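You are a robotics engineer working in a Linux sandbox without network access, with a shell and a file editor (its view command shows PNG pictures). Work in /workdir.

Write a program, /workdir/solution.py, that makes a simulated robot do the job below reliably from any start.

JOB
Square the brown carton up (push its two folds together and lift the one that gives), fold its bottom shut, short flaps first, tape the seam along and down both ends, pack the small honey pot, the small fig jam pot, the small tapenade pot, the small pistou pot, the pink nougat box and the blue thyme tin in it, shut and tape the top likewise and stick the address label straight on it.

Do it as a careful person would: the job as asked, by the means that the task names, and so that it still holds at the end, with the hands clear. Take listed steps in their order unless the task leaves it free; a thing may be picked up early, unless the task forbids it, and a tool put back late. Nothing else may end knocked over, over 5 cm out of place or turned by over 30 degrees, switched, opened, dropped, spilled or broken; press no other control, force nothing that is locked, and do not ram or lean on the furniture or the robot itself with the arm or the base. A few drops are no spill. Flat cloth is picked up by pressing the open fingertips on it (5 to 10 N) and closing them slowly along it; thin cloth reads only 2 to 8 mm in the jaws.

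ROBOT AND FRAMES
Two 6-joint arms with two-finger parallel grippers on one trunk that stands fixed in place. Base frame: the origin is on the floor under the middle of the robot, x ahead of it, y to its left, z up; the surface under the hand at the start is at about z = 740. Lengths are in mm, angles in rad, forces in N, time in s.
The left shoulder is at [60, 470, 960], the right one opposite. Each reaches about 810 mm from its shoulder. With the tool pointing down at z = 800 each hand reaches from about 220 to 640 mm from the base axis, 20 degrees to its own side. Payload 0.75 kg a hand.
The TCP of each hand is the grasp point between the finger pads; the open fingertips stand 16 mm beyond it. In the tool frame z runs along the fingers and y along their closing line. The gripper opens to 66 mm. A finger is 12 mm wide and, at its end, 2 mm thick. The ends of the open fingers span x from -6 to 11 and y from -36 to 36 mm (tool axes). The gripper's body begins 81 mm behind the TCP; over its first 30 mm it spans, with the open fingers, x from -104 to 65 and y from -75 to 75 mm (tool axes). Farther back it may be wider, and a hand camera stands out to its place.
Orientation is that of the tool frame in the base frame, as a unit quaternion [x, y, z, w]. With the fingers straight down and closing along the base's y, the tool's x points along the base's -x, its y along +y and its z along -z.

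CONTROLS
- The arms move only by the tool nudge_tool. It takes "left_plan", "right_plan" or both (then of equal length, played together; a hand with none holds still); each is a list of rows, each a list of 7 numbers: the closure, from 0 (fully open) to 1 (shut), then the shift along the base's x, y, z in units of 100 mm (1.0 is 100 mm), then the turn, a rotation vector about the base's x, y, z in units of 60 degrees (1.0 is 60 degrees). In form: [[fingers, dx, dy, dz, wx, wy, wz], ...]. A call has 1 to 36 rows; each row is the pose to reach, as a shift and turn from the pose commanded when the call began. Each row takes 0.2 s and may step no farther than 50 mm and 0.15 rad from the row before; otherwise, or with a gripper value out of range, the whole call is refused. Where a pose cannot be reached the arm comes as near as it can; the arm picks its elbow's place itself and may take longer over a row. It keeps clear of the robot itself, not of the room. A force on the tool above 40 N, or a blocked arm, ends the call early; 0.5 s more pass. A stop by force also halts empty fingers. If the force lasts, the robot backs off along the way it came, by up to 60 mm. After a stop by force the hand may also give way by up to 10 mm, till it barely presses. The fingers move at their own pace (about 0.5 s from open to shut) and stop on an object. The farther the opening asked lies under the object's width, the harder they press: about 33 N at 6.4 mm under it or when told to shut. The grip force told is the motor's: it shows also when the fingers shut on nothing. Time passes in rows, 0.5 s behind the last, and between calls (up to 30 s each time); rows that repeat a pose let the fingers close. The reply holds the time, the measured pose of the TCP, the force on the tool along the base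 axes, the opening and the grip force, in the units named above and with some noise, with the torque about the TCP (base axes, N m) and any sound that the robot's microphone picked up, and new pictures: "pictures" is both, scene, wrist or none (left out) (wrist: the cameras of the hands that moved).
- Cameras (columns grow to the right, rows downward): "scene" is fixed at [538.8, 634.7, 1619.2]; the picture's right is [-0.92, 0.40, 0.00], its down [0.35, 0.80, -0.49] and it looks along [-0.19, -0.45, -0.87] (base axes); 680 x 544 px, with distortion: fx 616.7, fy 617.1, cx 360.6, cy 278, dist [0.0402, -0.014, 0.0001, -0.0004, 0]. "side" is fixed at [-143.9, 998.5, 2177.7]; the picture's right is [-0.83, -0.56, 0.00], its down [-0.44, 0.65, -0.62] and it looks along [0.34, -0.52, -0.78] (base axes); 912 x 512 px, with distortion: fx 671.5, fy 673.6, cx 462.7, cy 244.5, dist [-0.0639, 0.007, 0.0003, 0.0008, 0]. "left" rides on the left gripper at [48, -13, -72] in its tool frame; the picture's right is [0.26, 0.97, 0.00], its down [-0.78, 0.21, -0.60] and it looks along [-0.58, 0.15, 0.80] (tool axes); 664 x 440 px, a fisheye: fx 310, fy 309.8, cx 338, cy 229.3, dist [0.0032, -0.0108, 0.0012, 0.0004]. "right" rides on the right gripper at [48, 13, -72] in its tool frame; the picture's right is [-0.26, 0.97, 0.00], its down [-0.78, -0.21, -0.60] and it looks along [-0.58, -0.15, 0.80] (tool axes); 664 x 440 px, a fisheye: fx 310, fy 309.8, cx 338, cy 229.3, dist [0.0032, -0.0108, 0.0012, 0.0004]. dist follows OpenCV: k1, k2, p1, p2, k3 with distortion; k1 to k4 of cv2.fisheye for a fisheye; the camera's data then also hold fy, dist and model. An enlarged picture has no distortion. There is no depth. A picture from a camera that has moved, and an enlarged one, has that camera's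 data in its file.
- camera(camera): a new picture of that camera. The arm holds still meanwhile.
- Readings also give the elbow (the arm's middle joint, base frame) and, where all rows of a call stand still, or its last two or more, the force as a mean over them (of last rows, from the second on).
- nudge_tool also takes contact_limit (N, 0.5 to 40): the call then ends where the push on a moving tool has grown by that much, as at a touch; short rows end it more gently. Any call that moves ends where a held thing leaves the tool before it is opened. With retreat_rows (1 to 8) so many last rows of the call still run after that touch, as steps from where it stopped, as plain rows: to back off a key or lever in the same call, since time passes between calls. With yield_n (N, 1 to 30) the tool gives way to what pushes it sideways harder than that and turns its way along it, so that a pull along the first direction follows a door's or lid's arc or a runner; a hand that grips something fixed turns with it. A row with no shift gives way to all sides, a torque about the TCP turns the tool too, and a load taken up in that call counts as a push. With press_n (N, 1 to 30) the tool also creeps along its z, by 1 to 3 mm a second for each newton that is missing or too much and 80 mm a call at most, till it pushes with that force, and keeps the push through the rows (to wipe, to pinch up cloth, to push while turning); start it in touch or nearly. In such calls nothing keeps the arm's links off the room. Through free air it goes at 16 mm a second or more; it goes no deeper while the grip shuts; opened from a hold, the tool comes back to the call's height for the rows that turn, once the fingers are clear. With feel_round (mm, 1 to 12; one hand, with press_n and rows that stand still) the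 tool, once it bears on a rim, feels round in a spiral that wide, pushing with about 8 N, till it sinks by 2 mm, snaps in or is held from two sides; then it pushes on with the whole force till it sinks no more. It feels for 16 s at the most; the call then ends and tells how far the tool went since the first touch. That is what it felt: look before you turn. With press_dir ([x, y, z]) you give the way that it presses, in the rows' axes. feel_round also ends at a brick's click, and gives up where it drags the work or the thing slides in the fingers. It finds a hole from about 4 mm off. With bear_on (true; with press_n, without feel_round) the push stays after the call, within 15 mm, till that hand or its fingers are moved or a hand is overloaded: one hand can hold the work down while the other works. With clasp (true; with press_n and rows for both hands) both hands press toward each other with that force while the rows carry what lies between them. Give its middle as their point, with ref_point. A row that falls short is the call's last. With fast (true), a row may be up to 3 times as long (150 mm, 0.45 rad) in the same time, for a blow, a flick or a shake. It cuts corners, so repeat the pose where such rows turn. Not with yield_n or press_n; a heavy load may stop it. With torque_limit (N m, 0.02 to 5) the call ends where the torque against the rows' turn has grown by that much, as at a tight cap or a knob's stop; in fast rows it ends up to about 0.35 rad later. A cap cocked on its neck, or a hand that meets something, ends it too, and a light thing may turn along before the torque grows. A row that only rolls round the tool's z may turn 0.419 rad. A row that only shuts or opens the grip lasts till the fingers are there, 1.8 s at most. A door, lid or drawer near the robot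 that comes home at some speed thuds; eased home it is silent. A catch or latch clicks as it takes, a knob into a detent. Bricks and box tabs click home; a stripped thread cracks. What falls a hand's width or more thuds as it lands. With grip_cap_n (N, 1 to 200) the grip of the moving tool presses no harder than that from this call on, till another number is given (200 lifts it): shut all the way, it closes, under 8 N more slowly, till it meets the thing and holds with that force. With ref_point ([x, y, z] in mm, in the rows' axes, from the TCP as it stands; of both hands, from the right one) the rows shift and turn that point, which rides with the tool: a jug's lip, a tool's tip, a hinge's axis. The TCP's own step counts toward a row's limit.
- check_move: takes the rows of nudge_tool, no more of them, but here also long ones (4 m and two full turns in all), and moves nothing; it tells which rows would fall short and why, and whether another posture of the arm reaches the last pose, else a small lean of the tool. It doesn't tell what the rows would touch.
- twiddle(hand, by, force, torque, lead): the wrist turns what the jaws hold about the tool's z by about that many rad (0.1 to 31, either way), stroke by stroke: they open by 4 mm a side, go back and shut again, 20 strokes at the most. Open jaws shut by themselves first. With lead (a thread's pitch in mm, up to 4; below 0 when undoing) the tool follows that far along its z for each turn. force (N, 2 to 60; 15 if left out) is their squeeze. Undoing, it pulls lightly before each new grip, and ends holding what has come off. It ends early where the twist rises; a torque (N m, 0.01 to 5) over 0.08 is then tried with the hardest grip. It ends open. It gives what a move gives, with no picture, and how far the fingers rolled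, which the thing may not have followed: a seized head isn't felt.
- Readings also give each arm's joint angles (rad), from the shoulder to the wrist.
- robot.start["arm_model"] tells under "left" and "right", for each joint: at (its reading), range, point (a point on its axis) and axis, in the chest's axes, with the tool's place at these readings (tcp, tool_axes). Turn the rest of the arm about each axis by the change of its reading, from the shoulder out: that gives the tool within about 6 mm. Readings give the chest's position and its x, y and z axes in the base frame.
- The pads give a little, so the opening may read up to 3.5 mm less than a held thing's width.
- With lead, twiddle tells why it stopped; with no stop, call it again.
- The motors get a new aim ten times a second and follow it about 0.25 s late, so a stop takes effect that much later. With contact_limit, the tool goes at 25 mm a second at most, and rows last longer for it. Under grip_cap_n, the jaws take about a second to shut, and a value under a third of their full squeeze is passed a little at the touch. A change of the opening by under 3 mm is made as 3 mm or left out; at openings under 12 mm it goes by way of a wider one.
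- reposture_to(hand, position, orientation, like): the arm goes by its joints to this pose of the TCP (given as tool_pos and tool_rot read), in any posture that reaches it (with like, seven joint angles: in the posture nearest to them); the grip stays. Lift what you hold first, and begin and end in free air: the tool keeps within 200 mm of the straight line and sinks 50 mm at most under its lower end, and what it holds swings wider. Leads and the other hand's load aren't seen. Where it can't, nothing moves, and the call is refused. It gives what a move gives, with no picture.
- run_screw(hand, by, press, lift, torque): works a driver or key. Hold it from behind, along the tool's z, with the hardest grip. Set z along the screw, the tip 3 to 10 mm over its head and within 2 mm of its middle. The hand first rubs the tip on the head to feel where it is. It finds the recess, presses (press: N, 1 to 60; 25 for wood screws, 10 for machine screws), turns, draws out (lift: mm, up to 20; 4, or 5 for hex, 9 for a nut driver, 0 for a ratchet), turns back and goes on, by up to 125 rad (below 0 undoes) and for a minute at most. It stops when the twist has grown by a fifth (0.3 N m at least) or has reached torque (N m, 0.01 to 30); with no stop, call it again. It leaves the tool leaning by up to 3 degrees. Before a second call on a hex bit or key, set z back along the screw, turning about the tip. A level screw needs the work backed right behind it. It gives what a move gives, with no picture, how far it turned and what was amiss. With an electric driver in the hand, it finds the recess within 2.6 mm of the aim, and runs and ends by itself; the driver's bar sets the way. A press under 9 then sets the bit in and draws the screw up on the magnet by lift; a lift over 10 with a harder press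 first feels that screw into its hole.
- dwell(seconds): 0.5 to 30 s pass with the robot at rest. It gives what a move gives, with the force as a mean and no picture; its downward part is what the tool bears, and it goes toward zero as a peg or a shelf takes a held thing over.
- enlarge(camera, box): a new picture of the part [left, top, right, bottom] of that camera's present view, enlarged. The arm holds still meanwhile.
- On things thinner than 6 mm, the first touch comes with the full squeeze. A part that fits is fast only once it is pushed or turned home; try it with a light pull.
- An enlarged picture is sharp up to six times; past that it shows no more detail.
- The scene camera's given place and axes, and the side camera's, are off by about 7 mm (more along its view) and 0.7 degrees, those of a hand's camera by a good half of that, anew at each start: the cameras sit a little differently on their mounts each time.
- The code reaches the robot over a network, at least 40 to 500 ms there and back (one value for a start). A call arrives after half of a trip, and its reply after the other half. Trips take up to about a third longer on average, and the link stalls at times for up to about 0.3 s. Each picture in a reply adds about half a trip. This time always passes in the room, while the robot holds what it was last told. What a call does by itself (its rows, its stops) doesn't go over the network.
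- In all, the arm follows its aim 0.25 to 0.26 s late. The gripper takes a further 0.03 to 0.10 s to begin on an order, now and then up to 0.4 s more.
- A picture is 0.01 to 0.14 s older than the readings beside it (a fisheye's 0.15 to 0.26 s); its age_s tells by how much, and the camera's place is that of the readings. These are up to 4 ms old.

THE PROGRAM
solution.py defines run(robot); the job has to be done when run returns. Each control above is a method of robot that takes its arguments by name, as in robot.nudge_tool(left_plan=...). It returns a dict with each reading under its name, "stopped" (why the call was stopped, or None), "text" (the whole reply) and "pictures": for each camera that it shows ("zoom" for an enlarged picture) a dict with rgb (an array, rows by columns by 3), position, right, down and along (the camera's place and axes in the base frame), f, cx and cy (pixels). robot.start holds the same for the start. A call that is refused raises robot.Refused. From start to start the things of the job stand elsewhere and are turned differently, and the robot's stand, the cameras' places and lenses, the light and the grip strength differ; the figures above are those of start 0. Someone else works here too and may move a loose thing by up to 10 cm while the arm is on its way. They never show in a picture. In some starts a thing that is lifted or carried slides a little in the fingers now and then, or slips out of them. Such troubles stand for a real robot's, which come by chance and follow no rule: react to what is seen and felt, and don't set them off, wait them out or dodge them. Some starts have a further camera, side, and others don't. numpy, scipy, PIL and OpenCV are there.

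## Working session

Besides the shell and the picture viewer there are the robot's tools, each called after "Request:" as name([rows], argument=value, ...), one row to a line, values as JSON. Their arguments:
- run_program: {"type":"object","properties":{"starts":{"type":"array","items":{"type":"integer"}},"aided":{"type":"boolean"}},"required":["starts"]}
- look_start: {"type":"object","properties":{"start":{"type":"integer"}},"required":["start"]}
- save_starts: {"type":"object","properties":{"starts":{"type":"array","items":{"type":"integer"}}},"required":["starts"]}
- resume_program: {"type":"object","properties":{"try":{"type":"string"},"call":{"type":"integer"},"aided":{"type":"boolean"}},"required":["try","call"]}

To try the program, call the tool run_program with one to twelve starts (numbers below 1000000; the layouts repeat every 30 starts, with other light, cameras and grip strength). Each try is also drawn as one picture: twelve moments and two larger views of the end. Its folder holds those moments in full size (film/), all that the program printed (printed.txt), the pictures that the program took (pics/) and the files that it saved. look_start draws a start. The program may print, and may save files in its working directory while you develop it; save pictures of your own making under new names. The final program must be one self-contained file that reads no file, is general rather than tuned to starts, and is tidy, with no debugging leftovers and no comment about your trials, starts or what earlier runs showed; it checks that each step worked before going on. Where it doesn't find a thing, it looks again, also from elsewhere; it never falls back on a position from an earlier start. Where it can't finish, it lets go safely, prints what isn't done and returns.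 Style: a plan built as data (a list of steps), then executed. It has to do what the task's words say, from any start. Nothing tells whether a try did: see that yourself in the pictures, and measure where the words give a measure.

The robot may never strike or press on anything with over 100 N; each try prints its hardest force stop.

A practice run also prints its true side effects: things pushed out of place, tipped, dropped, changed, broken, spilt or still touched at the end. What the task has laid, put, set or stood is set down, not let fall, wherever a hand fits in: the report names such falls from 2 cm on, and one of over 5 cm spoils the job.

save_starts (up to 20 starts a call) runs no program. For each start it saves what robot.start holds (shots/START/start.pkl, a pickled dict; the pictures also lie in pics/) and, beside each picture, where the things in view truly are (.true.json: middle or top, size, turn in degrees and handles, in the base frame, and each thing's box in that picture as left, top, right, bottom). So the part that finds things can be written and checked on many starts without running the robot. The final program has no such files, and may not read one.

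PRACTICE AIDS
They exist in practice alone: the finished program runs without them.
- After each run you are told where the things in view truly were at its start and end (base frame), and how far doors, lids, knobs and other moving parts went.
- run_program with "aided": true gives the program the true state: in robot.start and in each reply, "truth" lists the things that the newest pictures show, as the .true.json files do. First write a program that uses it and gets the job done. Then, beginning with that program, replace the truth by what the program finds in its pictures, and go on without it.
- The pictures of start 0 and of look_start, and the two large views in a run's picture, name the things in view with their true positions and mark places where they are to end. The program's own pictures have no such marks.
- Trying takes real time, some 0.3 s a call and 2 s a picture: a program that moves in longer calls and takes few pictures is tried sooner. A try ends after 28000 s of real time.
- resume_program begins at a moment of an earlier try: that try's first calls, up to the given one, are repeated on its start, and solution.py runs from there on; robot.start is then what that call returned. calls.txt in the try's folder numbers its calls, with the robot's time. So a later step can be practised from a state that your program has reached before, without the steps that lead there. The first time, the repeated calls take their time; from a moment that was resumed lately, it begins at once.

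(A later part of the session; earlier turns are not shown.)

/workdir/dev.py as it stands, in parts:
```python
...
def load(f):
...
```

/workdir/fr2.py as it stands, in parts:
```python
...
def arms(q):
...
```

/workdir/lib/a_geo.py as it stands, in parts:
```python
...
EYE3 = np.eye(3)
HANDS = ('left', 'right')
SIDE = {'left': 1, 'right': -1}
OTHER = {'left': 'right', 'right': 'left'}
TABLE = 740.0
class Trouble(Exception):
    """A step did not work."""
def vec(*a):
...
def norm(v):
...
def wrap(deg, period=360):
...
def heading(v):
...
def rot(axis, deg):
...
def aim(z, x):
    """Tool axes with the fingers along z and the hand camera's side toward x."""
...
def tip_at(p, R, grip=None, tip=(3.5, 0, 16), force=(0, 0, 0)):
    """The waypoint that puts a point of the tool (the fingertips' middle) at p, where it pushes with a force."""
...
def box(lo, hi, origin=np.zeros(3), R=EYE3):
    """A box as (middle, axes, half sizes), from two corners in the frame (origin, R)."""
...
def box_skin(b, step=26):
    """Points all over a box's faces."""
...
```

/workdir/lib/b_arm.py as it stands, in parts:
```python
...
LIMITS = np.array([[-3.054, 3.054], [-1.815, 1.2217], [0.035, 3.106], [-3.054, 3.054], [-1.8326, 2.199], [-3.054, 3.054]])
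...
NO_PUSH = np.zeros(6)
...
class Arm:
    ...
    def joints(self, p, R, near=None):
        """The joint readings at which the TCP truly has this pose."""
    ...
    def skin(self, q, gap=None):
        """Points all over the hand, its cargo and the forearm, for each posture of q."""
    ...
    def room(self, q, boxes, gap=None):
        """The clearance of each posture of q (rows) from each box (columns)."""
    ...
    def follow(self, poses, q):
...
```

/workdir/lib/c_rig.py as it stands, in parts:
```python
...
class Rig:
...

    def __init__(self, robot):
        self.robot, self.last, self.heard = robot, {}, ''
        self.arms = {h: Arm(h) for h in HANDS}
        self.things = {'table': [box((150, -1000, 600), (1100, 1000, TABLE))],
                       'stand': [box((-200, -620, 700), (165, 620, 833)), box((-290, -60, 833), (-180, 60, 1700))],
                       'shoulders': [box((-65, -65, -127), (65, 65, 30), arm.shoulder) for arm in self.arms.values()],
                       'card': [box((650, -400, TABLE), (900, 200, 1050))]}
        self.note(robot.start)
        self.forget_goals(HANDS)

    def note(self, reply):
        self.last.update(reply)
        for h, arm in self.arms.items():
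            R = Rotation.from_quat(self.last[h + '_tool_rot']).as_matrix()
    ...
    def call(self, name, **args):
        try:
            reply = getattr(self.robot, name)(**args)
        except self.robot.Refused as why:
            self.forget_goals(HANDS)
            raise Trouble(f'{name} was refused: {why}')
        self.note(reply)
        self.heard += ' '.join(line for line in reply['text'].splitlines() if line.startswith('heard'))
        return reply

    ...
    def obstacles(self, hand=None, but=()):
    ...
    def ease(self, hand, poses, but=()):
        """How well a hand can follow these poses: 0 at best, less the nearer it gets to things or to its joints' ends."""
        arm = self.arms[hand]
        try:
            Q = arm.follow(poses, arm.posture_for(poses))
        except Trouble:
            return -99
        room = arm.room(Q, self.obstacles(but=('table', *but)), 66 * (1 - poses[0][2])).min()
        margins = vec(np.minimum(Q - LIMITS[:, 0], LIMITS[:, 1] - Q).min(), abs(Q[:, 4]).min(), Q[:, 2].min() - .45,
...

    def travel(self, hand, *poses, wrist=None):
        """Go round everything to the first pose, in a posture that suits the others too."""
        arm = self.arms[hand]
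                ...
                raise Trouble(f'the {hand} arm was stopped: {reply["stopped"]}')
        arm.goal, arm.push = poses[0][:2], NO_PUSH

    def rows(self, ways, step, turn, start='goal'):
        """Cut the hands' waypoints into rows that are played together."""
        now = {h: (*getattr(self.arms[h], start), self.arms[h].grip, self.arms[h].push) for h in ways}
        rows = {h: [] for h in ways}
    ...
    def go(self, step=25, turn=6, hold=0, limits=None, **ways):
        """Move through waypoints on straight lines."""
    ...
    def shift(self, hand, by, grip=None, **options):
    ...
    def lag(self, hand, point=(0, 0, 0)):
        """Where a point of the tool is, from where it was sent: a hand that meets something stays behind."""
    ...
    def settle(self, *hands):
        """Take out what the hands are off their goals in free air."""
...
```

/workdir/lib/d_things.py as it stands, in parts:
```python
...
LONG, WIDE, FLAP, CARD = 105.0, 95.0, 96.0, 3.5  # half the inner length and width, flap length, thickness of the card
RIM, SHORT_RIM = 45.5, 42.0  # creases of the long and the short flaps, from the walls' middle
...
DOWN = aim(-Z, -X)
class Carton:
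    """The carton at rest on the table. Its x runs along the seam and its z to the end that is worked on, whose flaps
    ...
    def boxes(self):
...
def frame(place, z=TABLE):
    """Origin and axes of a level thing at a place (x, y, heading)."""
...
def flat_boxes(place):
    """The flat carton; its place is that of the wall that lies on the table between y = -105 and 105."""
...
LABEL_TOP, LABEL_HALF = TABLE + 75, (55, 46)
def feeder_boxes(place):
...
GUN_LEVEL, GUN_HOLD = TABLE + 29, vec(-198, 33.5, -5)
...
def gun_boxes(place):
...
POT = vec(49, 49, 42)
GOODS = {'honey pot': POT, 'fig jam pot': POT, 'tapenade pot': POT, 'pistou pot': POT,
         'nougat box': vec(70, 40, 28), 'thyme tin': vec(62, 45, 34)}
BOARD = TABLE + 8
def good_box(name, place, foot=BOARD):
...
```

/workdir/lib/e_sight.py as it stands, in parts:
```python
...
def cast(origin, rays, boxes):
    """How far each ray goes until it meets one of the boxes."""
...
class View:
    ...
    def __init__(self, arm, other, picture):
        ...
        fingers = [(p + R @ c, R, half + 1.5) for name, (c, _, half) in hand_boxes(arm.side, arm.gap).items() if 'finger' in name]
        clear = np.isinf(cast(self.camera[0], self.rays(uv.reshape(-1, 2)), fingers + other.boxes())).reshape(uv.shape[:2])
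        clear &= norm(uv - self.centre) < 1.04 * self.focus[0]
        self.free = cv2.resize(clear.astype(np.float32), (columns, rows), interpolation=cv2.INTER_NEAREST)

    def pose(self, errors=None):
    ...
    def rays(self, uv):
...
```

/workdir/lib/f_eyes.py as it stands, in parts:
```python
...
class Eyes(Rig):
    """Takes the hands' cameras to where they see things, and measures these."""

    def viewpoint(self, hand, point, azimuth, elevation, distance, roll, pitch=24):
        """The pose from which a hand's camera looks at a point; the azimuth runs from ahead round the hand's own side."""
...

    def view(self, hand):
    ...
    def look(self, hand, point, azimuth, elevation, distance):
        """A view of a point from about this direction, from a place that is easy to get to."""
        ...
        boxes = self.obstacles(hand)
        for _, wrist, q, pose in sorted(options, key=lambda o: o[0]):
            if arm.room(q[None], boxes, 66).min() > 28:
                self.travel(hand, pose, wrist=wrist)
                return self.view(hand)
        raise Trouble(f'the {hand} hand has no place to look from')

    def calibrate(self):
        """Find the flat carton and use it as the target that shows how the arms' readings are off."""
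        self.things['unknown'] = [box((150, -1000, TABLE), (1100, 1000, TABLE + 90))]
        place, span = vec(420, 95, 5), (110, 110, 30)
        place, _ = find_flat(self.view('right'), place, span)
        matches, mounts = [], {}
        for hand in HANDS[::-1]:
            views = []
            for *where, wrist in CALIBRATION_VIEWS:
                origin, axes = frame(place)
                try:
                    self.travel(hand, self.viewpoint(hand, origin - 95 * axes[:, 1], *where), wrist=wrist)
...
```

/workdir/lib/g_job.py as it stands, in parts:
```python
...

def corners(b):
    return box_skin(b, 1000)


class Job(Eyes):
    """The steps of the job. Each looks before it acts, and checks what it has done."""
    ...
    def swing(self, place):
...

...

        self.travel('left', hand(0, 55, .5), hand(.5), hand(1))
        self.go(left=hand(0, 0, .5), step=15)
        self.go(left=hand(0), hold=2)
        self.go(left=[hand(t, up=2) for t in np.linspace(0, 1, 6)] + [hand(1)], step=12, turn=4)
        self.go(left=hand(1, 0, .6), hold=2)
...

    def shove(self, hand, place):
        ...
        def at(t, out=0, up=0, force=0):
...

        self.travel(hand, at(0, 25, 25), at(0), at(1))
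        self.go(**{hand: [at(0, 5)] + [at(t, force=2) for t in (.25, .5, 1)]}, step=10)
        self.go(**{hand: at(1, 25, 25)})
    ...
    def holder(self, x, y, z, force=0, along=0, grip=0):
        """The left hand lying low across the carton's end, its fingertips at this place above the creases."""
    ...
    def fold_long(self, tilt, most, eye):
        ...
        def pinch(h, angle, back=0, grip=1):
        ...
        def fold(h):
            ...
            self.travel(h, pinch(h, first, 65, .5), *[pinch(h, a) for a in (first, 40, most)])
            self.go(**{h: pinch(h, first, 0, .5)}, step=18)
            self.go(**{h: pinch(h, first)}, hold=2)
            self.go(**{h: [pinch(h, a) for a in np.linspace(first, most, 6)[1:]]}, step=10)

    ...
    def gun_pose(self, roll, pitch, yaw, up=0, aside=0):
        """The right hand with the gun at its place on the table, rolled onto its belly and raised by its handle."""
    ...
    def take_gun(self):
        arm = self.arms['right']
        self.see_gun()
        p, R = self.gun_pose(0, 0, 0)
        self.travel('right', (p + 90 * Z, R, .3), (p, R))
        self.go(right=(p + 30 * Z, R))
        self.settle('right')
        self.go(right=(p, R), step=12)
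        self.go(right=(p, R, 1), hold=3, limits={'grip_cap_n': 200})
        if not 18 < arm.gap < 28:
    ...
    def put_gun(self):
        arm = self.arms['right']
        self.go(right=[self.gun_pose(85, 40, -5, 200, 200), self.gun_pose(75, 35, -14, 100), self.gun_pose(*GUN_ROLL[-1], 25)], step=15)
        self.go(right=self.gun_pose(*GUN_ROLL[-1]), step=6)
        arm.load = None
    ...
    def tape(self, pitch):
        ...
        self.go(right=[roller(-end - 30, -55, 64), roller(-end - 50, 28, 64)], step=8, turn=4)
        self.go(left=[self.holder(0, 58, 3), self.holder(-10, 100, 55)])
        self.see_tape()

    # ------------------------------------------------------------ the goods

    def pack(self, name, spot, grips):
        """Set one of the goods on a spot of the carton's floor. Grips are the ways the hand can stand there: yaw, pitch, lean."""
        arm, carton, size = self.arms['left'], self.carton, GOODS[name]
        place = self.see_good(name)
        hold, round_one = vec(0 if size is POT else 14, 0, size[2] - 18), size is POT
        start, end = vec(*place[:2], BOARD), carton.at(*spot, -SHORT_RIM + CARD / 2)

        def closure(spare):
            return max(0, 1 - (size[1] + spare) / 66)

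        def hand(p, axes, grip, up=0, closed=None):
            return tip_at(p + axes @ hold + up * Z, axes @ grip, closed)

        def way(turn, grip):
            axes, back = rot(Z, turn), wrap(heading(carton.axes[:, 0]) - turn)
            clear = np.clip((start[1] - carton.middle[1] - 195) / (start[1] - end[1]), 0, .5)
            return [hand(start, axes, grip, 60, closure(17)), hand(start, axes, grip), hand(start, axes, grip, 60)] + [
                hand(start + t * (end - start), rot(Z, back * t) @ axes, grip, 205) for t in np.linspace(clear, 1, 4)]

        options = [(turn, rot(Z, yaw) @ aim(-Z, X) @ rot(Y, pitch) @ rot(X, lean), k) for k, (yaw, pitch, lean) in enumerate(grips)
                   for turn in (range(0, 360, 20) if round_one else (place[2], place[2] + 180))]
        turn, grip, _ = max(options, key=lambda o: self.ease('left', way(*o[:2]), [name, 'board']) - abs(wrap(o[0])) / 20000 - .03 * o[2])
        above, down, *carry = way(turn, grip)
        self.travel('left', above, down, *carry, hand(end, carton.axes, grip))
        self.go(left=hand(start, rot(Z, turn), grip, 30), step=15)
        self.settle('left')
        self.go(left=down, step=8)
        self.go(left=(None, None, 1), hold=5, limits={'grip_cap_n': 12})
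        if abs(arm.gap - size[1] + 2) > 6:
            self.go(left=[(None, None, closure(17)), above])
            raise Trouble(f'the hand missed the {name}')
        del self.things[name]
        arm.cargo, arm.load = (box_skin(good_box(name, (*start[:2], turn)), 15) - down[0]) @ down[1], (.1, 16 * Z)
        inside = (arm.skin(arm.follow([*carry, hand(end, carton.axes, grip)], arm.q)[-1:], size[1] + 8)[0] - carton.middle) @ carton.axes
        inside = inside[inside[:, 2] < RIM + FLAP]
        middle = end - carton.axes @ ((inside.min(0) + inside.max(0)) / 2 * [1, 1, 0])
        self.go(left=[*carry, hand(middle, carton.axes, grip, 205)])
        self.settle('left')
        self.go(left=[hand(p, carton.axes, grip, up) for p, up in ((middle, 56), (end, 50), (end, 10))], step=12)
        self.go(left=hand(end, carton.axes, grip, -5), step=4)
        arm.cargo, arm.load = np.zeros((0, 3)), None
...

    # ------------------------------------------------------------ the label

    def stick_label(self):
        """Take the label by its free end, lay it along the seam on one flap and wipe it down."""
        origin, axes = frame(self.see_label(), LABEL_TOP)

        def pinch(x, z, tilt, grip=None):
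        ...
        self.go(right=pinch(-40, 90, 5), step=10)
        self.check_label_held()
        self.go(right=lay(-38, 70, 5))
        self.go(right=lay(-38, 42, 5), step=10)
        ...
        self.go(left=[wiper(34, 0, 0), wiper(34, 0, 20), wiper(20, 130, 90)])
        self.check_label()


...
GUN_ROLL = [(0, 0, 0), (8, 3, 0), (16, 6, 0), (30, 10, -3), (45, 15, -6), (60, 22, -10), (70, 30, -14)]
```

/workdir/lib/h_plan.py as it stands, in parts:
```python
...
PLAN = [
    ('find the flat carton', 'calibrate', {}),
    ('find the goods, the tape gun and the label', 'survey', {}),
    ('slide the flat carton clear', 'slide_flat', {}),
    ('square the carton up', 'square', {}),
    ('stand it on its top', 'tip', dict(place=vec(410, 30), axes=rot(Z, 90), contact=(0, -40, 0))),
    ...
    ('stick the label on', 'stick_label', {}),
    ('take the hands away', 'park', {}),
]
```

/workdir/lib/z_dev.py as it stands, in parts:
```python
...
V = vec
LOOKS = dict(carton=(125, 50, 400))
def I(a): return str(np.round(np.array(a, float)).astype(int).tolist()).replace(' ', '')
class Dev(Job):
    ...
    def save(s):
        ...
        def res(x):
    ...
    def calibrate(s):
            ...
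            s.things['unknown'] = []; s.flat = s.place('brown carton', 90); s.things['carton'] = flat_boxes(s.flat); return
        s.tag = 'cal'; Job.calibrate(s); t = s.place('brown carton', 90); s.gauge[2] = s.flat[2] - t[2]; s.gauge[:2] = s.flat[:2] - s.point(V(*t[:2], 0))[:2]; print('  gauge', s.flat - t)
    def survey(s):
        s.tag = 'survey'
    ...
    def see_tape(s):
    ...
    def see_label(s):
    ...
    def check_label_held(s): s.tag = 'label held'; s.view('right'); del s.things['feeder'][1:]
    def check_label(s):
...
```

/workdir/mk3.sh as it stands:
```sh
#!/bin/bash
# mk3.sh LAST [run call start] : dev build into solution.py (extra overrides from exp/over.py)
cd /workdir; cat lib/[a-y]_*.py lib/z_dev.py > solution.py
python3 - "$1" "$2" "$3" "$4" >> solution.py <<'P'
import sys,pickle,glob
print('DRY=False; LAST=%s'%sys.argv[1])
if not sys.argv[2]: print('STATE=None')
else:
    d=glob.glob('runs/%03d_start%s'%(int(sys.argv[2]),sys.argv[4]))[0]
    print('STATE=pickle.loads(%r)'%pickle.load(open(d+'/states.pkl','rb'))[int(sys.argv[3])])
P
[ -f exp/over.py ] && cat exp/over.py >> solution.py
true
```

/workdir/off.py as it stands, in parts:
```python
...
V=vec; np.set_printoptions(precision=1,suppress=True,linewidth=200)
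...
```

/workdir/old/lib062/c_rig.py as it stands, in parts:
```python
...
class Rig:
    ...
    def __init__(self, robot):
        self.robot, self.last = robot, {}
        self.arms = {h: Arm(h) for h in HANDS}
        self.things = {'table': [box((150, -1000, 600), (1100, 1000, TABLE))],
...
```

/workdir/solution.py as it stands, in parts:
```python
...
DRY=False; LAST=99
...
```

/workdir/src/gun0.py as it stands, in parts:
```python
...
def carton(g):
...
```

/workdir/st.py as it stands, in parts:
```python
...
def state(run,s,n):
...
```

View /workdir/v/a.png

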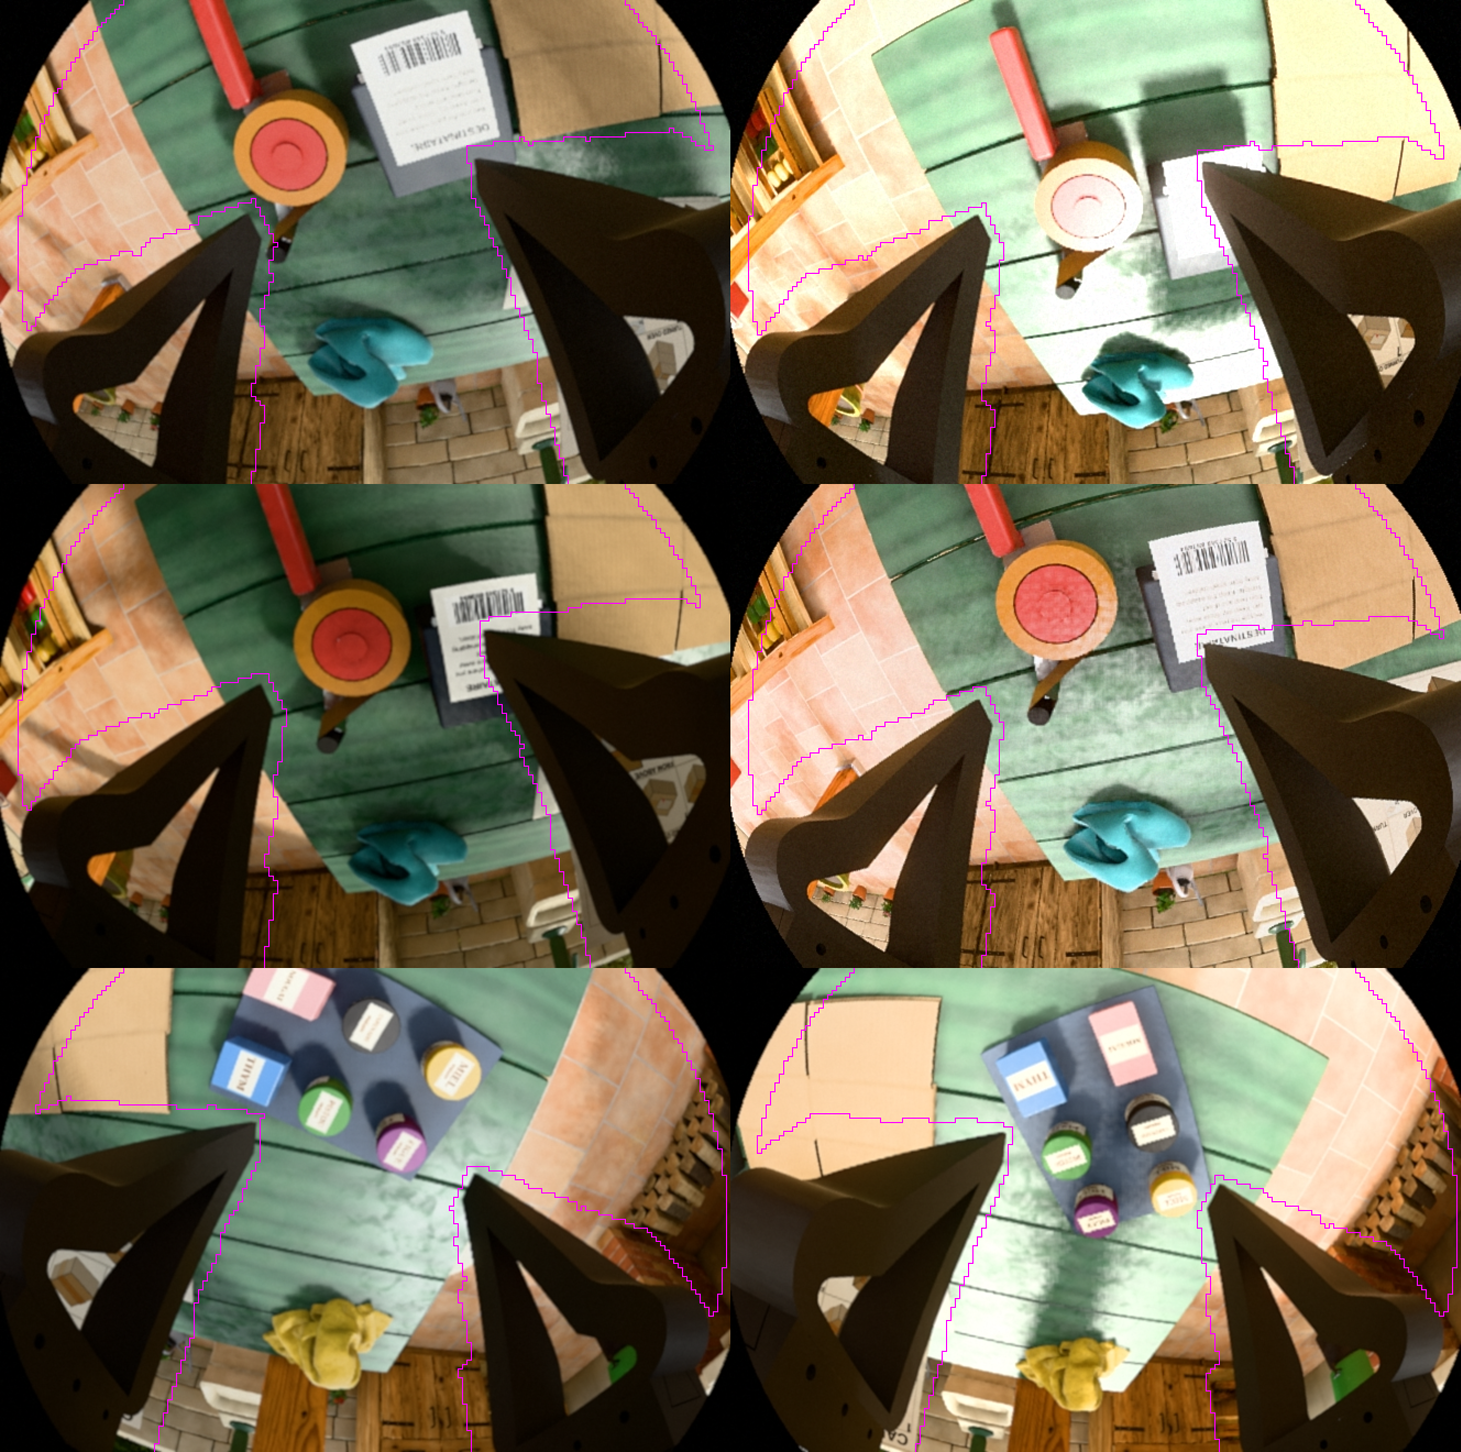

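```bash
cd /workdir && cat off.py st.py && grep -n "" runs/066_start13/printed.txt | tail -32 | cut -c1-170; cat > t21.py <<'E'
from st import *
g=state(66,13,[k for k in pickle.load(open('runs/066_start13/states.pkl','rb'))][11])
print(g.step,g.carton.middle)
for pt in (V(510,-48,905),V(506,-28,812)):
  for hand in HANDS:
    arm=g.arms[hand]; boxes=g.obstacles(); res=[]
    for az,el,d,pitch in product((50,60,70),(15,30,45),(170,230),(18,37)):
        n=0
        for roll in range(0,360,15):
            pose=g.viewpoint(hand,pt,az,el,d,roll,pitch)
            try: P=arm.joints(*pose[:2])
            except Trouble: continue
            for q in P:
                if (q > LIMITS[:, 0] + .15).all() and (q < LIMITS[:, 1] - .15).all() and abs(q[4]) > .3 and .75 < q[2] < 2.6 and arm.room(q[None],boxes,66).min()>28: n+=1
        if n: res.append((az,el,d,pitch,n))
    print(pt,hand,res)
E
export OMP_NUM_THREADS=1; python3 t21.py
```

```text
# offline kinematics: lib + true layouts
import glob,json,pickle,sys,os,time
exec(''.join(open(f).read() for f in sorted(glob.glob('/workdir/lib/[a-y]_*.py'))))
V=vec; np.set_printoptions(precision=1,suppress=True,linewidth=200)
def layout(s):
    T={}
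    for f in glob.glob(f'/workdir/shots/{s}/pics/*.true.json'):
        for t in json.load(open(f))['things']: T[t['name']]=t
    return T
def world(s):
    L=layout(s); w={'table': [box((150, -1000, 600), (1100, 1000, TABLE))],'stand': [box((-200, -620, 700), (165, 620, 833))]}
    w['goods']=[(V(*t['centre']),rot(Z,t['yaw']),V(*t['size'])/2) for n,t in L.items() if n.startswith(('small','pink','blue'))]
    t=L['address label']; R=rot(Z,t['yaw']+90); o=V(*t['centre'])
    w['feeder']=[box((-32,-60,-75),(88,60,1),o,R),box((-55,-46,-2),(55,46,1),o,R)]
    return w
ARMS={h:Arm(h) for h in HANDS}
def clear(h,poses,w,gap=None,q=None):
    a=ARMS[h]; a.q=V(0,0,1.5,0,1,0); Q=a.follow(poses,a.posture_for(poses))
    return {n:int(a.room(Q,b,gap).min()) for n,b in w.items()},Q
# st.py: load a saved state into an offline Job: g=state(run,start,call)
from off import *
def I(a): return str(np.round(np.array(a, float)).astype(int).tolist()).replace(' ', '')
def state(run,s,n):
    S=pickle.loads(pickle.load(open('runs/%03d_start%d/states.pkl'%(run,s),'rb'))[n]); g=Job.__new__(Job); arms=S.pop('arms'); g.__dict__.update(S); g.arms={h:Arm(h) for h in HANDS}
    for h in HANDS: g.arms[h].__dict__.update(arms[h])
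    if isinstance(g.carton,dict): k=Carton((0,0),EYE3); k.__dict__.update(g.carton); g.carton=k
    return g
16:  carton off [-6,11,0,2] flaps [90,90,87,90] 
17:[8] #170 331s take_gun
18:  gun off [0,0,0] 0
19:[9] #181 353s tape
20:  heard heard: ripheard: ripheard: ripheard: ripheard: ripheard: rip, rip, ripheard: ripheard: ripheard: snap [90,90,90,90]
21:[10] #201 410s put_gun
22:[11] #207 431s other_end
23:[12] #207 431s tip
24:  carton off [5,0,2,0] flaps [0,0,0,0] res 4/8
25:[13] #222 460s tip
26:  carton off [8,-1,0,-2] flaps [0,0,0,0] 
27:[14] #236 487s shove
28:  carton off [2,2,1,-1] flaps [1,0,1,0] 
29:[15] #245 501s pack
30:  in [66,-31,-19] -115.0 0
31:[16] #261 534s pack
32:  in [71,29,-19] -53.0 0
33:[17] #278 568s pack
34:  in [10,-33,-19] 7.0 0
35:[18] #295 602s pack
36:  in [12,36,-19] -33.0 0
37:[19] #312 635s pack
38:  in [-63,-27,-26] -88.0 0
39:[20] #330 670s pack
40:  in [-59,28,-23] -90.0 0
41:[21] #349 705s fold_short
42:  carton off [1,-2,0,-1] flaps [58,56,1,0] 
43:[22] #363 730s shove
44:  carton off [-7,4,-6,-1] flaps [58,55,-7,0] 
45:[23] #371 746s fold_long
46:   #391 STOPPED stopped in row 11 (left hand): the force on the tool passed its limit at 40 N (the readings are from after the
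47:TROUBLE 23 391 a move was stopped: stopped in row 11 (left hand): the force on the tool passed its limit at 40 N (the readings are from after the stop); the commanded 
12 [392.1 -40.7 881.5]
[510. -48. 905.] left [(50, 45, 170, 37, 3), (60, 15, 170, 37, 4), (60, 30, 170, 18, 2), (60, 30, 170, 37, 6), (60, 45, 170, 18, 2), (60, 45, 170, 37, 5), (60, 45, 230, 37, 5), (70, 15, 230, 18, 10), (70, 15, 230, 37, 11), (70, 30, 170, 37, 2), (70, 30, 230, 18, 11), (70, 30, 230, 37, 11), (70, 45, 170, 18, 4), (70, 45, 170, 37, 6), (70, 45, 230, 18, 11), (70, 45, 230, 37, 10)]
[510. -48. 905.] right [(50, 30, 170, 37, 3), (50, 45, 170, 18, 3), (50, 45, 170, 37, 9), (60, 15, 170, 37, 4), (60, 30, 170, 18, 2), (60, 30, 170, 37, 6), (60, 45, 170, 18, 4), (60, 45, 170, 37, 7), (60, 45, 230, 18, 4), (60, 45, 230, 37, 9), (70, 15, 230, 18, 11), (70, 15, 230, 37, 11), (70, 30, 170, 37, 2), (70, 30, 230, 18, 13), (70, 30, 230, 37, 13), (70, 45, 170, 18, 4), (70, 45, 170, 37, 6), (70, 45, 230, 18, 14), (70, 45, 230, 37, 15)]
[506. -28. 812.] left [(60, 30, 230, 37, 5), (60, 45, 230, 18, 2), (60, 45, 230, 37, 7), (70, 15, 230, 18, 9), (70, 15, 230, 37, 9), (70, 30, 230, 18, 5), (70, 30, 230, 37, 7), (70, 45, 230, 37, 3)]
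[506. -28. 812.] right [(60, 30, 230, 37, 5), (60, 45, 230, 37, 3), (70, 30, 230, 37, 3)]
```

```bash
cd /workdir && cp -r lib old/lib066 && python3 - <<'E'
import re
def sub(f,a,b,n=1):
    s=open(f).read(); assert s.count(a)>=1,(f,a); 
    assert n!=1 or s.count(a)==1,(f,a,s.count(a)); open(f,'w').write(s.replace(a,b))
f='lib/c_rig.py'
sub(f,'''        arm = self.arms[hand]
        if len(poses[0]) > 2 and poses[0][2] not in (None, arm.grip):
            self.go(**{hand: (None, None, poses[0][2])})
''','''        arm, grip = self.arms[hand], poses[0][2]
        if grip > arm.grip:
            self.go(**{hand: (None, None, grip)})
''')
sub(f,'''        arm.goal, arm.push = poses[0][:2], NO_PUSH

''','''        arm.goal, arm.push = poses[0][:2], NO_PUSH
        if grip < arm.grip:
            self.go(**{hand: (None, None, grip)})

''')
sub(f,"        self.robot, self.last, self.heard = robot, {}, ''\n","        self.robot, self.last = robot, {}\n")
sub(f,"        self.heard += ' '.join(line for line in reply['text'].splitlines() if line.startswith('heard'))\n","")
f='lib/e_sight.py'
sub(f,'''        clear = np.isinf(cast(self.camera[0], self.rays(uv.reshape(-1, 2)), fingers + other.boxes())).reshape(uv.shape[:2])
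        clear &= norm(uv - self.centre) < 1.04 * self.focus[0]
        self.free = cv2.resize(clear.astype(np.float32), (columns, rows), interpolation=cv2.INTER_NEAREST)
''','''        rays = self.rays(uv.reshape(-1, 2))
        own, others = (np.isfinite(cast(self.camera[0], rays, boxes)).reshape(uv.shape[:2]) for boxes in (fingers, other.boxes()))
        own &= cv2.erode(self.rgb.max(-1), np.ones((7, 7)))[2::4, 2::4] < 100
        hidden = own | others | (norm(uv - self.centre) > 1.04 * self.focus[0])
        self.free = cv2.resize(np.float32(~hidden), (columns, rows), interpolation=cv2.INTER_NEAREST)
''')
f='lib/f_eyes.py'
sub(f,'''        for _, wrist, q, pose in sorted(options, key=lambda o: o[0]):
            if arm.room(q[None], boxes, 66).min() > 28:
                self.travel(hand, pose, wrist=wrist)
                return self.view(hand)
        raise Trouble(f'the {hand} hand has no place to look from')
''','''        for _, wrist, q, pose in sorted(options, key=lambda o: o[0]):
            if arm.room(q[None], boxes, 66).min() > 28:
                self.travel(hand, pose, wrist=wrist)
                return self.view(hand)
        raise Trouble(f'the {hand} hand has no place to look from')

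    def find(self, what, measure, hand, point, azimuth, elevation, distance):
        """Look from one direction after another till measure makes something of a view."""
        for turn, rise, farther in ((0, 0, 1), (-55, -10, 1.1), (50, -15, 1.1), (0, 15, 1.4), (-80, -25, 1.4)):
            try:
                found = measure(self.look(hand, point, azimuth + turn, min(elevation + rise, 88), distance * farther))
            except Trouble:
                continue
            if found is not None:
                return found
        raise Trouble(f'{what} is not to be seen')
''')
s=open(f).read()+'''
    def survey(self):
        """Find the label on its feeder, the tape gun, and the goods on their board."""
        self.label = self.find('the label', lambda view: place_label(view, vec(500, -290, 0), (130, 110, 35)), 'right', vec(490, -320, 790), 180, 70, 380)
        self.things['feeder'] = feeder_boxes(self.label)
        self.see_gun(self.label + vec(80, -190, 0), (110, 80, 35), 380)
        for name in GOODS:
            if name not in self.goods:
                self.see_good(name, np.mean([*self.goods.values()], 0) if self.goods else vec(430, 410, 0), 420)
        middle, size, turn = cv2.minAreaRect(np.float32([place[:2] for place in self.goods.values()]))
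        half = vec(*size) / 2 + 45
        self.things['board'] = [box((*-half, 0), (*half, BOARD - TABLE), *frame((*middle, turn)))]
        del self.things['unknown']

    def expect(self, carton):
        self.carton, self.things['carton'] = carton, carton.boxes()
        return carton

    def see_flat(self):
        origin, axes = frame(self.flat)
        self.flat = self.find('the flat carton', lambda view: place_flat(view, self.flat), 'right', origin - 95 * axes[:, 1], 150, 58, 330)
        self.things['carton'] = flat_boxes(self.flat)
        return self.flat

    def see_carton(self, hand):
        return self.expect(self.find('the carton', lambda view: place_carton(view, self.carton), hand, self.carton.middle + 20 * Z, 125, 50, 420))

    def see_gun(self, place, span, distance):
        origin, axes = frame(place, GUN_LEVEL)
        self.gun = self.find('the tape gun', lambda view: place_gun(view, place, span), 'right', origin + axes @ vec(-160, 40, 0), 150, 65, distance)
        self.things['gun'] = gun_boxes(self.gun)

    def see_good(self, name, place, distance):
        """Find one of the goods near a place, and note where the others are that are not packed yet."""
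        def measure(view):
            seen = {other: place_good(view, other, place, 230, BOARD) for other in GOODS if other not in self.packed}
            for other, found in seen.items():
                if found is not None:
                    self.goods[other], self.things[other] = found, [good_box(other, found)]
            return seen[name]

        return self.find(f'the {name}', measure, 'left', vec(*place[:2], BOARD + 30), 170, 70, distance)
'''
s=s.replace('''    """Takes the hands' cameras to where they see things, and measures these."""
''','''    """Takes the hands' cameras to where they see things, and keeps what is known of these."""

    def __init__(self, robot):
        super().__init__(robot)
        self.flat = self.carton = self.gun = self.label = None
        self.goods, self.packed = {}, {}
''')
open(f,'w').write(s)
f='lib/g_job.py'
sub(f,'''def corners(b):
    return box_skin(b, 1000)


''','')
sub(f,'''    def __init__(self, robot):
        super().__init__(robot)
        self.flat = self.carton = self.gun = self.label = None
        self.goods = {}

    def expect(self, carton):
        self.carton, self.things['carton'] = carton, carton.boxes()
        return carton

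    def park(self, *hands):
        for h in hands:
            self.travel(h, tip_at(vec(340, 330 * SIDE[h], 980), DOWN, 0))
''','''    def park(self, hands):
        for h in hands:
            self.travel(h, tip_at(vec(340, 340 * SIDE[h], 980), DOWN, 0))

    def pinch_flap(self, hand, pose):
        """Slide the half-open fingers over a flap's edge and shut them on it."""
        self.go(**{hand: (*pose[:2], .5)}, step=16)
        self.go(**{hand: (*pose[:2], 1)}, hold=2)
        if not 1 < self.arms[hand].gap < 6:
            raise Trouble(f'the {hand} hand missed the flap')
''')
sub(f,'''        self.travel('left', hand(0, 55, .5), hand(.5), hand(1))
        self.go(left=hand(0, 0, .5), step=15)
        self.go(left=hand(0), hold=2)
''','''        self.park(['right'])
        self.travel('left', hand(0, 55, .5), hand(.5), hand(1))
        self.pinch_flap('left', hand(0))
''')
sub(f,'''        self.travel(hand, at(0, 25, 25), at(0), at(1))
''','''        self.park([OTHER[hand]])
        self.travel(hand, at(0, 25, 25), at(0), at(1))
''')
sub(f,'''            self.go(**{h: pinch(h, first, 0, .5)}, step=18)
            self.go(**{h: pinch(h, first)}, hold=2)
''','''            self.pinch_flap(h, pinch(h, first))
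''')
sub(f,'''        self.see_gun()
        p, R = self.gun_pose(0, 0, 0)
        self.travel('right', (p + 90 * Z, R, .3), (p, R))
        self.go(right=(p + 30 * Z, R))
        self.settle('right')
        self.go(right=(p, R), step=12)
''','''        self.see_gun(self.gun, (110, 110, 25), 320)
        p, R = self.gun_pose(0, 0, 0)
        self.travel('right', (p + 90 * Z, R, .3), (p, R))
        self.go(right=(p + 55 * Z, R))
        self.settle('right')
        seen = place_gun(self.view('right'), self.gun, (12, 12, 4))
        if seen is None:
            raise Trouble('the tape gun is not where it was')
        self.gun = seen
        p, R = self.gun_pose(0, 0, 0)
        self.go(right=[(p + 30 * Z, R), (p, R)], step=12)
''')
sub(f,'''        self.go(right=[self.gun_pose(85, 40, -5, 200, 200), self.gun_pose(75, 35, -14, 100), self.gun_pose(*GUN_ROLL[-1], 25)], step=15)
''','''        self.go(right=self.gun_pose(*GUN_ROLL[-1], 25), step=15)
''')
sub(f,'''        self.go(left=[self.holder(0, 58, 3), self.holder(-10, 100, 55)])
        self.see_tape()
''','''        self.go(left=[self.holder(0, 58, 3), self.holder(-10, 100, 55)])
        self.go(right=[self.gun_pose(85, 40, -5, 200, 200), self.gun_pose(75, 35, -14, 100)], step=15)
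        self.see_carton('left')
        for part, point, where in (('seam', (0, 0, RIM), (130, 60, 280)), ('near', (-LONG, 0, RIM - 25), (125, 30, 230)),
                                   ('far', (LONG, 0, RIM - 25), (68, 30, 220))):
            if not is_taped(self.look('left', self.carton.at(*point), *where), self.carton, part):
                raise Trouble(f'the tape is not on the {part} part')
''')
s=open(f).read(); a=s.index('    def pack('); b=s.index('    # ------------------------------------------------------------ the label')
s=s[:a]+'''    def pack(self, name, spot, grips):
        """Set one of the goods on a spot of the carton's floor. Grips are the ways the hand can stand there: yaw, pitch, lean."""
        arm, carton, size = self.arms['left'], self.carton, GOODS[name]
        hold, end = vec(0 if size is POT else 14, 0, size[2] - 18), carton.at(*spot, CARD / 2 - SHORT_RIM)

        def closure(spare):
            return max(0, 1 - (size[1] + spare) / 66)

        def hand(p, axes, grip, up=0, closed=None):
            return tip_at(p + axes @ hold + up * Z, axes @ grip, closed)

        def way(place, turn, grip):
            start, axes = frame((*place[:2], place[2] + turn), BOARD)
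            back, clear = wrap(heading(carton.axes[:, 0]) - place[2] - turn), (start[1] - carton.middle[1] - 195) / (start[1] - end[1])
            return [hand(start, axes, grip, up, closed) for up, closed in ((60, closure(17)), (40, None), (0, None), (60, None))] + [
                hand(start + t * (end - start), rot(Z, back * t) @ axes, grip, 205) for t in np.linspace(np.clip(clear, 0, .5), 1, 4)]

        place = self.see_good(name, self.goods[name], 300)
        options = [(turn, rot(Z, yaw) @ aim(-Z, X) @ rot(Y, pitch) @ rot(X, lean), k) for k, (yaw, pitch, lean) in enumerate(grips)
                   for turn in range(0, 360, 20 if size is POT else 180)]
        turn, grip, _ = max(options, key=lambda o: self.ease('left', way(place, *o[:2]), [name, 'board']) - abs(wrap(place[2] + o[0])) / 20000 - .03 * o[2])
        above, hover, *rest = way(place, turn, grip)
        self.travel('left', above, *rest, hand(end, carton.axes, grip))
        self.go(left=hover, step=15)
        self.settle('left')
        seen = place_good(self.view('left'), name, place, 12, BOARD)
        if seen is None or abs(wrap(seen[2] - place[2], 180)) > 12:
            raise Trouble(f'the {name} is not where it was')
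        place = vec(*seen[:2], place[2] + wrap(seen[2] - place[2], 180))
        _, hover, down, *carry = way(place, turn, grip)
        self.go(left=[hover, down], step=8)
        if self.lag('left')[2] > 7:
            raise Trouble(f'the fingers did not get round the {name}')
        self.go(left=(None, None, 1), hold=5, limits={'grip_cap_n': 12})
        if abs(arm.gap - size[1] + 2) > 6:
            self.go(left=(None, None, closure(17)), hold=2)
            raise Trouble(f'the hand missed the {name}')
        del self.things[name]
        arm.cargo, arm.load = (box_skin(good_box(name, place), 15) - down[0]) @ down[1], (.1, 16 * Z)
        inside = (arm.skin(arm.follow([*carry, hand(end, carton.axes, grip)], arm.q)[-1:], size[1] + 8)[0] - carton.middle) @ carton.axes
        inside = inside[inside[:, 2] < RIM + FLAP]
        middle = end - carton.axes @ ((inside.min(0) + inside.max(0)) / 2 * [1, 1, 0])
        self.go(left=[*carry, hand(middle, carton.axes, grip, 205)])
        self.settle('left')
        self.go(left=[hand(p, carton.axes, grip, up) for p, up in ((middle, 56), (end, 50), (end, 10))], step=12)
        self.go(left=hand(end, carton.axes, grip, -5), step=4)
        arm.cargo, arm.load = np.zeros((0, 3)), None
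        self.go(left=hand(end, carton.axes, grip, -3, closure(9)), hold=3)
        self.go(left=[hand(p, carton.axes, grip, up) for p, up in ((end, 40), (middle, 56), (middle, 205))], step=15, limits={'grip_cap_n': 200})
        self.packed[name] = self.find(f'the packed {name}', lambda view: place_good(view, name, end, 30, end[2]), 'left', carton.middle, 110, 82, 300)

'''+s[b:]
s=s.replace('''        origin, axes = frame(self.see_label(), LABEL_TOP)
''','''        self.label = self.find('the label', lambda view: place_label(view, self.label, (110, 110, 25)), 'right', vec(*self.label[:2], LABEL_TOP), 160, 60, 240)
        origin, axes = frame(self.label, LABEL_TOP)
''')
s=s.replace("        self.check_label_held()\n","""        if not holds_label(self.view('right')):
            raise Trouble('the hand missed the label')
        self.things['feeder'] = feeder_boxes(self.label)[:1]
""")
s=s.replace("        self.check_label()\n","""        aim_at, turn = self.carton.at(0, 38, RIM + 2), heading(self.carton.axes[:, 0])
        stuck = self.find('the label', lambda view: place_label(view, vec(*aim_at[:2], turn), (40, 40, 20), aim_at[2]), 'left', aim_at, 130, 65, 260)
        if abs(stuck[2] - turn) > 8:
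            raise Trouble('the label is not straight')
""")
open(f,'w').write(s)
sub('lib/h_plan.py',"'park', {})","'park', dict(hands=HANDS))")
# dev
s=open('lib/z_dev.py').read(); a=s.index("    def survey(s):"); 
s=s[:a]+'''    def look(s, hand, *a):
        s.tag = 'look'; return Job.look(s, hand, *a)
    def other_end(s): Job.other_end(s); s.top = True
    def true_good(s, n):
        name = [m for m in s.known if n in m][0]; t = s.known[name]; p = s.place(name, 90 * (t['size'][0] < t['size'][1])); p[2] *= GOODS[n] is not POT; return p
def noted(tag, *args):
    if not DRY: m = G.metas[G.n]; m['tag'] = tag; m.setdefault('asked', []).append((tag, *args))
def near(p, place, span): return p if (abs(p - place)[:2] <= np.broadcast_to(span, 3)[:2]).all() else None
def true_flat(view, place):
    noted('flat', place)
    return place if DRY else G.place('brown carton', 90)
def true_carton(view, carton):
    noted('carton')
    if DRY: return carton
    c, x, r, n = G.true_carton(carton); print('  carton off', I(x), I(list(c.flaps.values())), f'res {r:.0f}/{n}' if r > 4 or n < 3 else '')
    return None if r > 15 else c
def true_gun(view, place, span):
    noted('gun', place, span)
    if DRY and 'red tape gun' not in G.known: G.known['red tape gun'] = dict(centre=V(*G.known['address label']['centre']) + (-52 - 40 * (SN % 3 - 1), -141, 0), yaw=0)
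    return near(G.place('red tape gun', 0, (141.5, -50.5, 0)), place, span)
def true_label(view, place, span, level=LABEL_TOP):
    noted('label', place, span, level); p = G.place('address label', 90)
    if level != LABEL_TOP:
        if DRY: return place
        t = G.known['address label']; print('  label off', I(p - place), 'z', t['centre'][2] - level, 'tilt', t['tilt'])
    return near(p, place, span)
def true_good(view, name, place, span, foot):
    noted('good', name, place, span, foot)
    if DRY and foot != BOARD: return V(*place[:2], 0)
    p = G.true_good(name); t = G.known[[m for m in G.known if name in m][0]]
    if foot != BOARD: print('  in', I(G.point(t['centre']) - place), t['yaw'], t['tilt'])
    return near(p, place, span)
def true_taped(view, carton, part): noted('tape', part); return True
def true_held(view): noted('held'); return True
place_flat, place_carton, place_gun, place_label, place_good, is_taped, holds_label = true_flat, true_carton, true_gun, true_label, true_good, true_taped, true_held
NEAR = []; SKIP = ('carton', 'table')
def run(robot):
    global G
    G = g = Dev(robot)
    if isinstance(g.carton, dict): k = Carton((0, 0), EYE3); k.__dict__.update(g.carton); g.carton = k
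    if not hasattr(g, 'packed'): g.packed = {}
    try:
        for g.step in range(g.step, min(LAST + 1, len(PLAN))):
            title, method, args = PLAN[g.step]; g.save(); print(f'[{g.step}] #{g.n}', end=' ')
            for attempt in range(3):
                try: getattr(g, method)(**args); break
                except Trouble as e:
                    if attempt == 2 or method not in ('pack', 'take_gun') or any(len(a.cargo) for a in g.arms.values()) or 'stopped' in str(e): raise
                    print('  again:', e); g.shift('left' if method == 'pack' else 'right', 50 * Z)
        g.step += 1; print(f'[end] #{g.n} {g.last["clock"]:.0f}s')
    except Trouble as e:
        print('\\nDRY TROUBLE' if DRY else 'TROUBLE', g.step, g.n, e, [f.name for f in traceback.extract_tb(e.__traceback__)][1:]); g.n += .5
    finally: g.save()
'''
s=s.replace("LOOKS = dict(carton=(125, 50, 400))\n","")
s=s.replace("s.tag = 'cal'; Job.calibrate(s); t = s.place('brown carton', 90); s.gauge[2] = s.flat[2] - t[2]; s.gauge[:2] = s.flat[:2] - s.point(V(*t[:2], 0))[:2]; print('  gauge', s.flat - t)","s.tag = 'cal'; Job.calibrate(s); t = s.place('brown carton', 90); s.gauge[2] = s.flat[2] - t[2]; s.gauge[:2] = s.flat[:2] - s.point(V(*t[:2], 0))[:2]")
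open('lib/z_dev.py','w').write(s)
E
sed -i 's/^                    if me==.pack.: gap=.*/&\n                    if me in ("swing","fold_long"): gap=2.3/' dry3.py
./mk3.sh 99; export OMP_NUM_THREADS=1; time python3 dry3.py 1 2 7 8 11 14 20 26
```

```text
sim 922 s, cpu 36 s
3 l thyme tin 1 20:5 #34 
9 r card 8 1:-22 2:-22 7:-22 8:-22 11:-22 #134 
13 r feeder 1 7:8 #190 
15 l fig jam pot 1 1:8 #217 
19 l LIMIT 1 14:-1 #301 [[25,40,83,-18,55,-143],[48,29,65,15,83,48]]
19 l board 8 1:2 7:2 8:2 26:2 2:2 #298 
20 l board 8 1:8 7:8 8:8 26:8 2:8 #319 
23 r stand 8 1:7 7:7 8:7 26:7 2:7 #381 
25 r card 8 1:-20 7:-20 8:-20 26:-20 2:-20 #401 
27 r feeder 8 1:-1 26:-1 7:-1 8:-1 2:-1 #447 
27 r stand 8 7:-8 1:-1 26:-1 8:-1 2:-1 #449 
real	2m19.607s
user	4m33.469s
sys	0m0.799s
```

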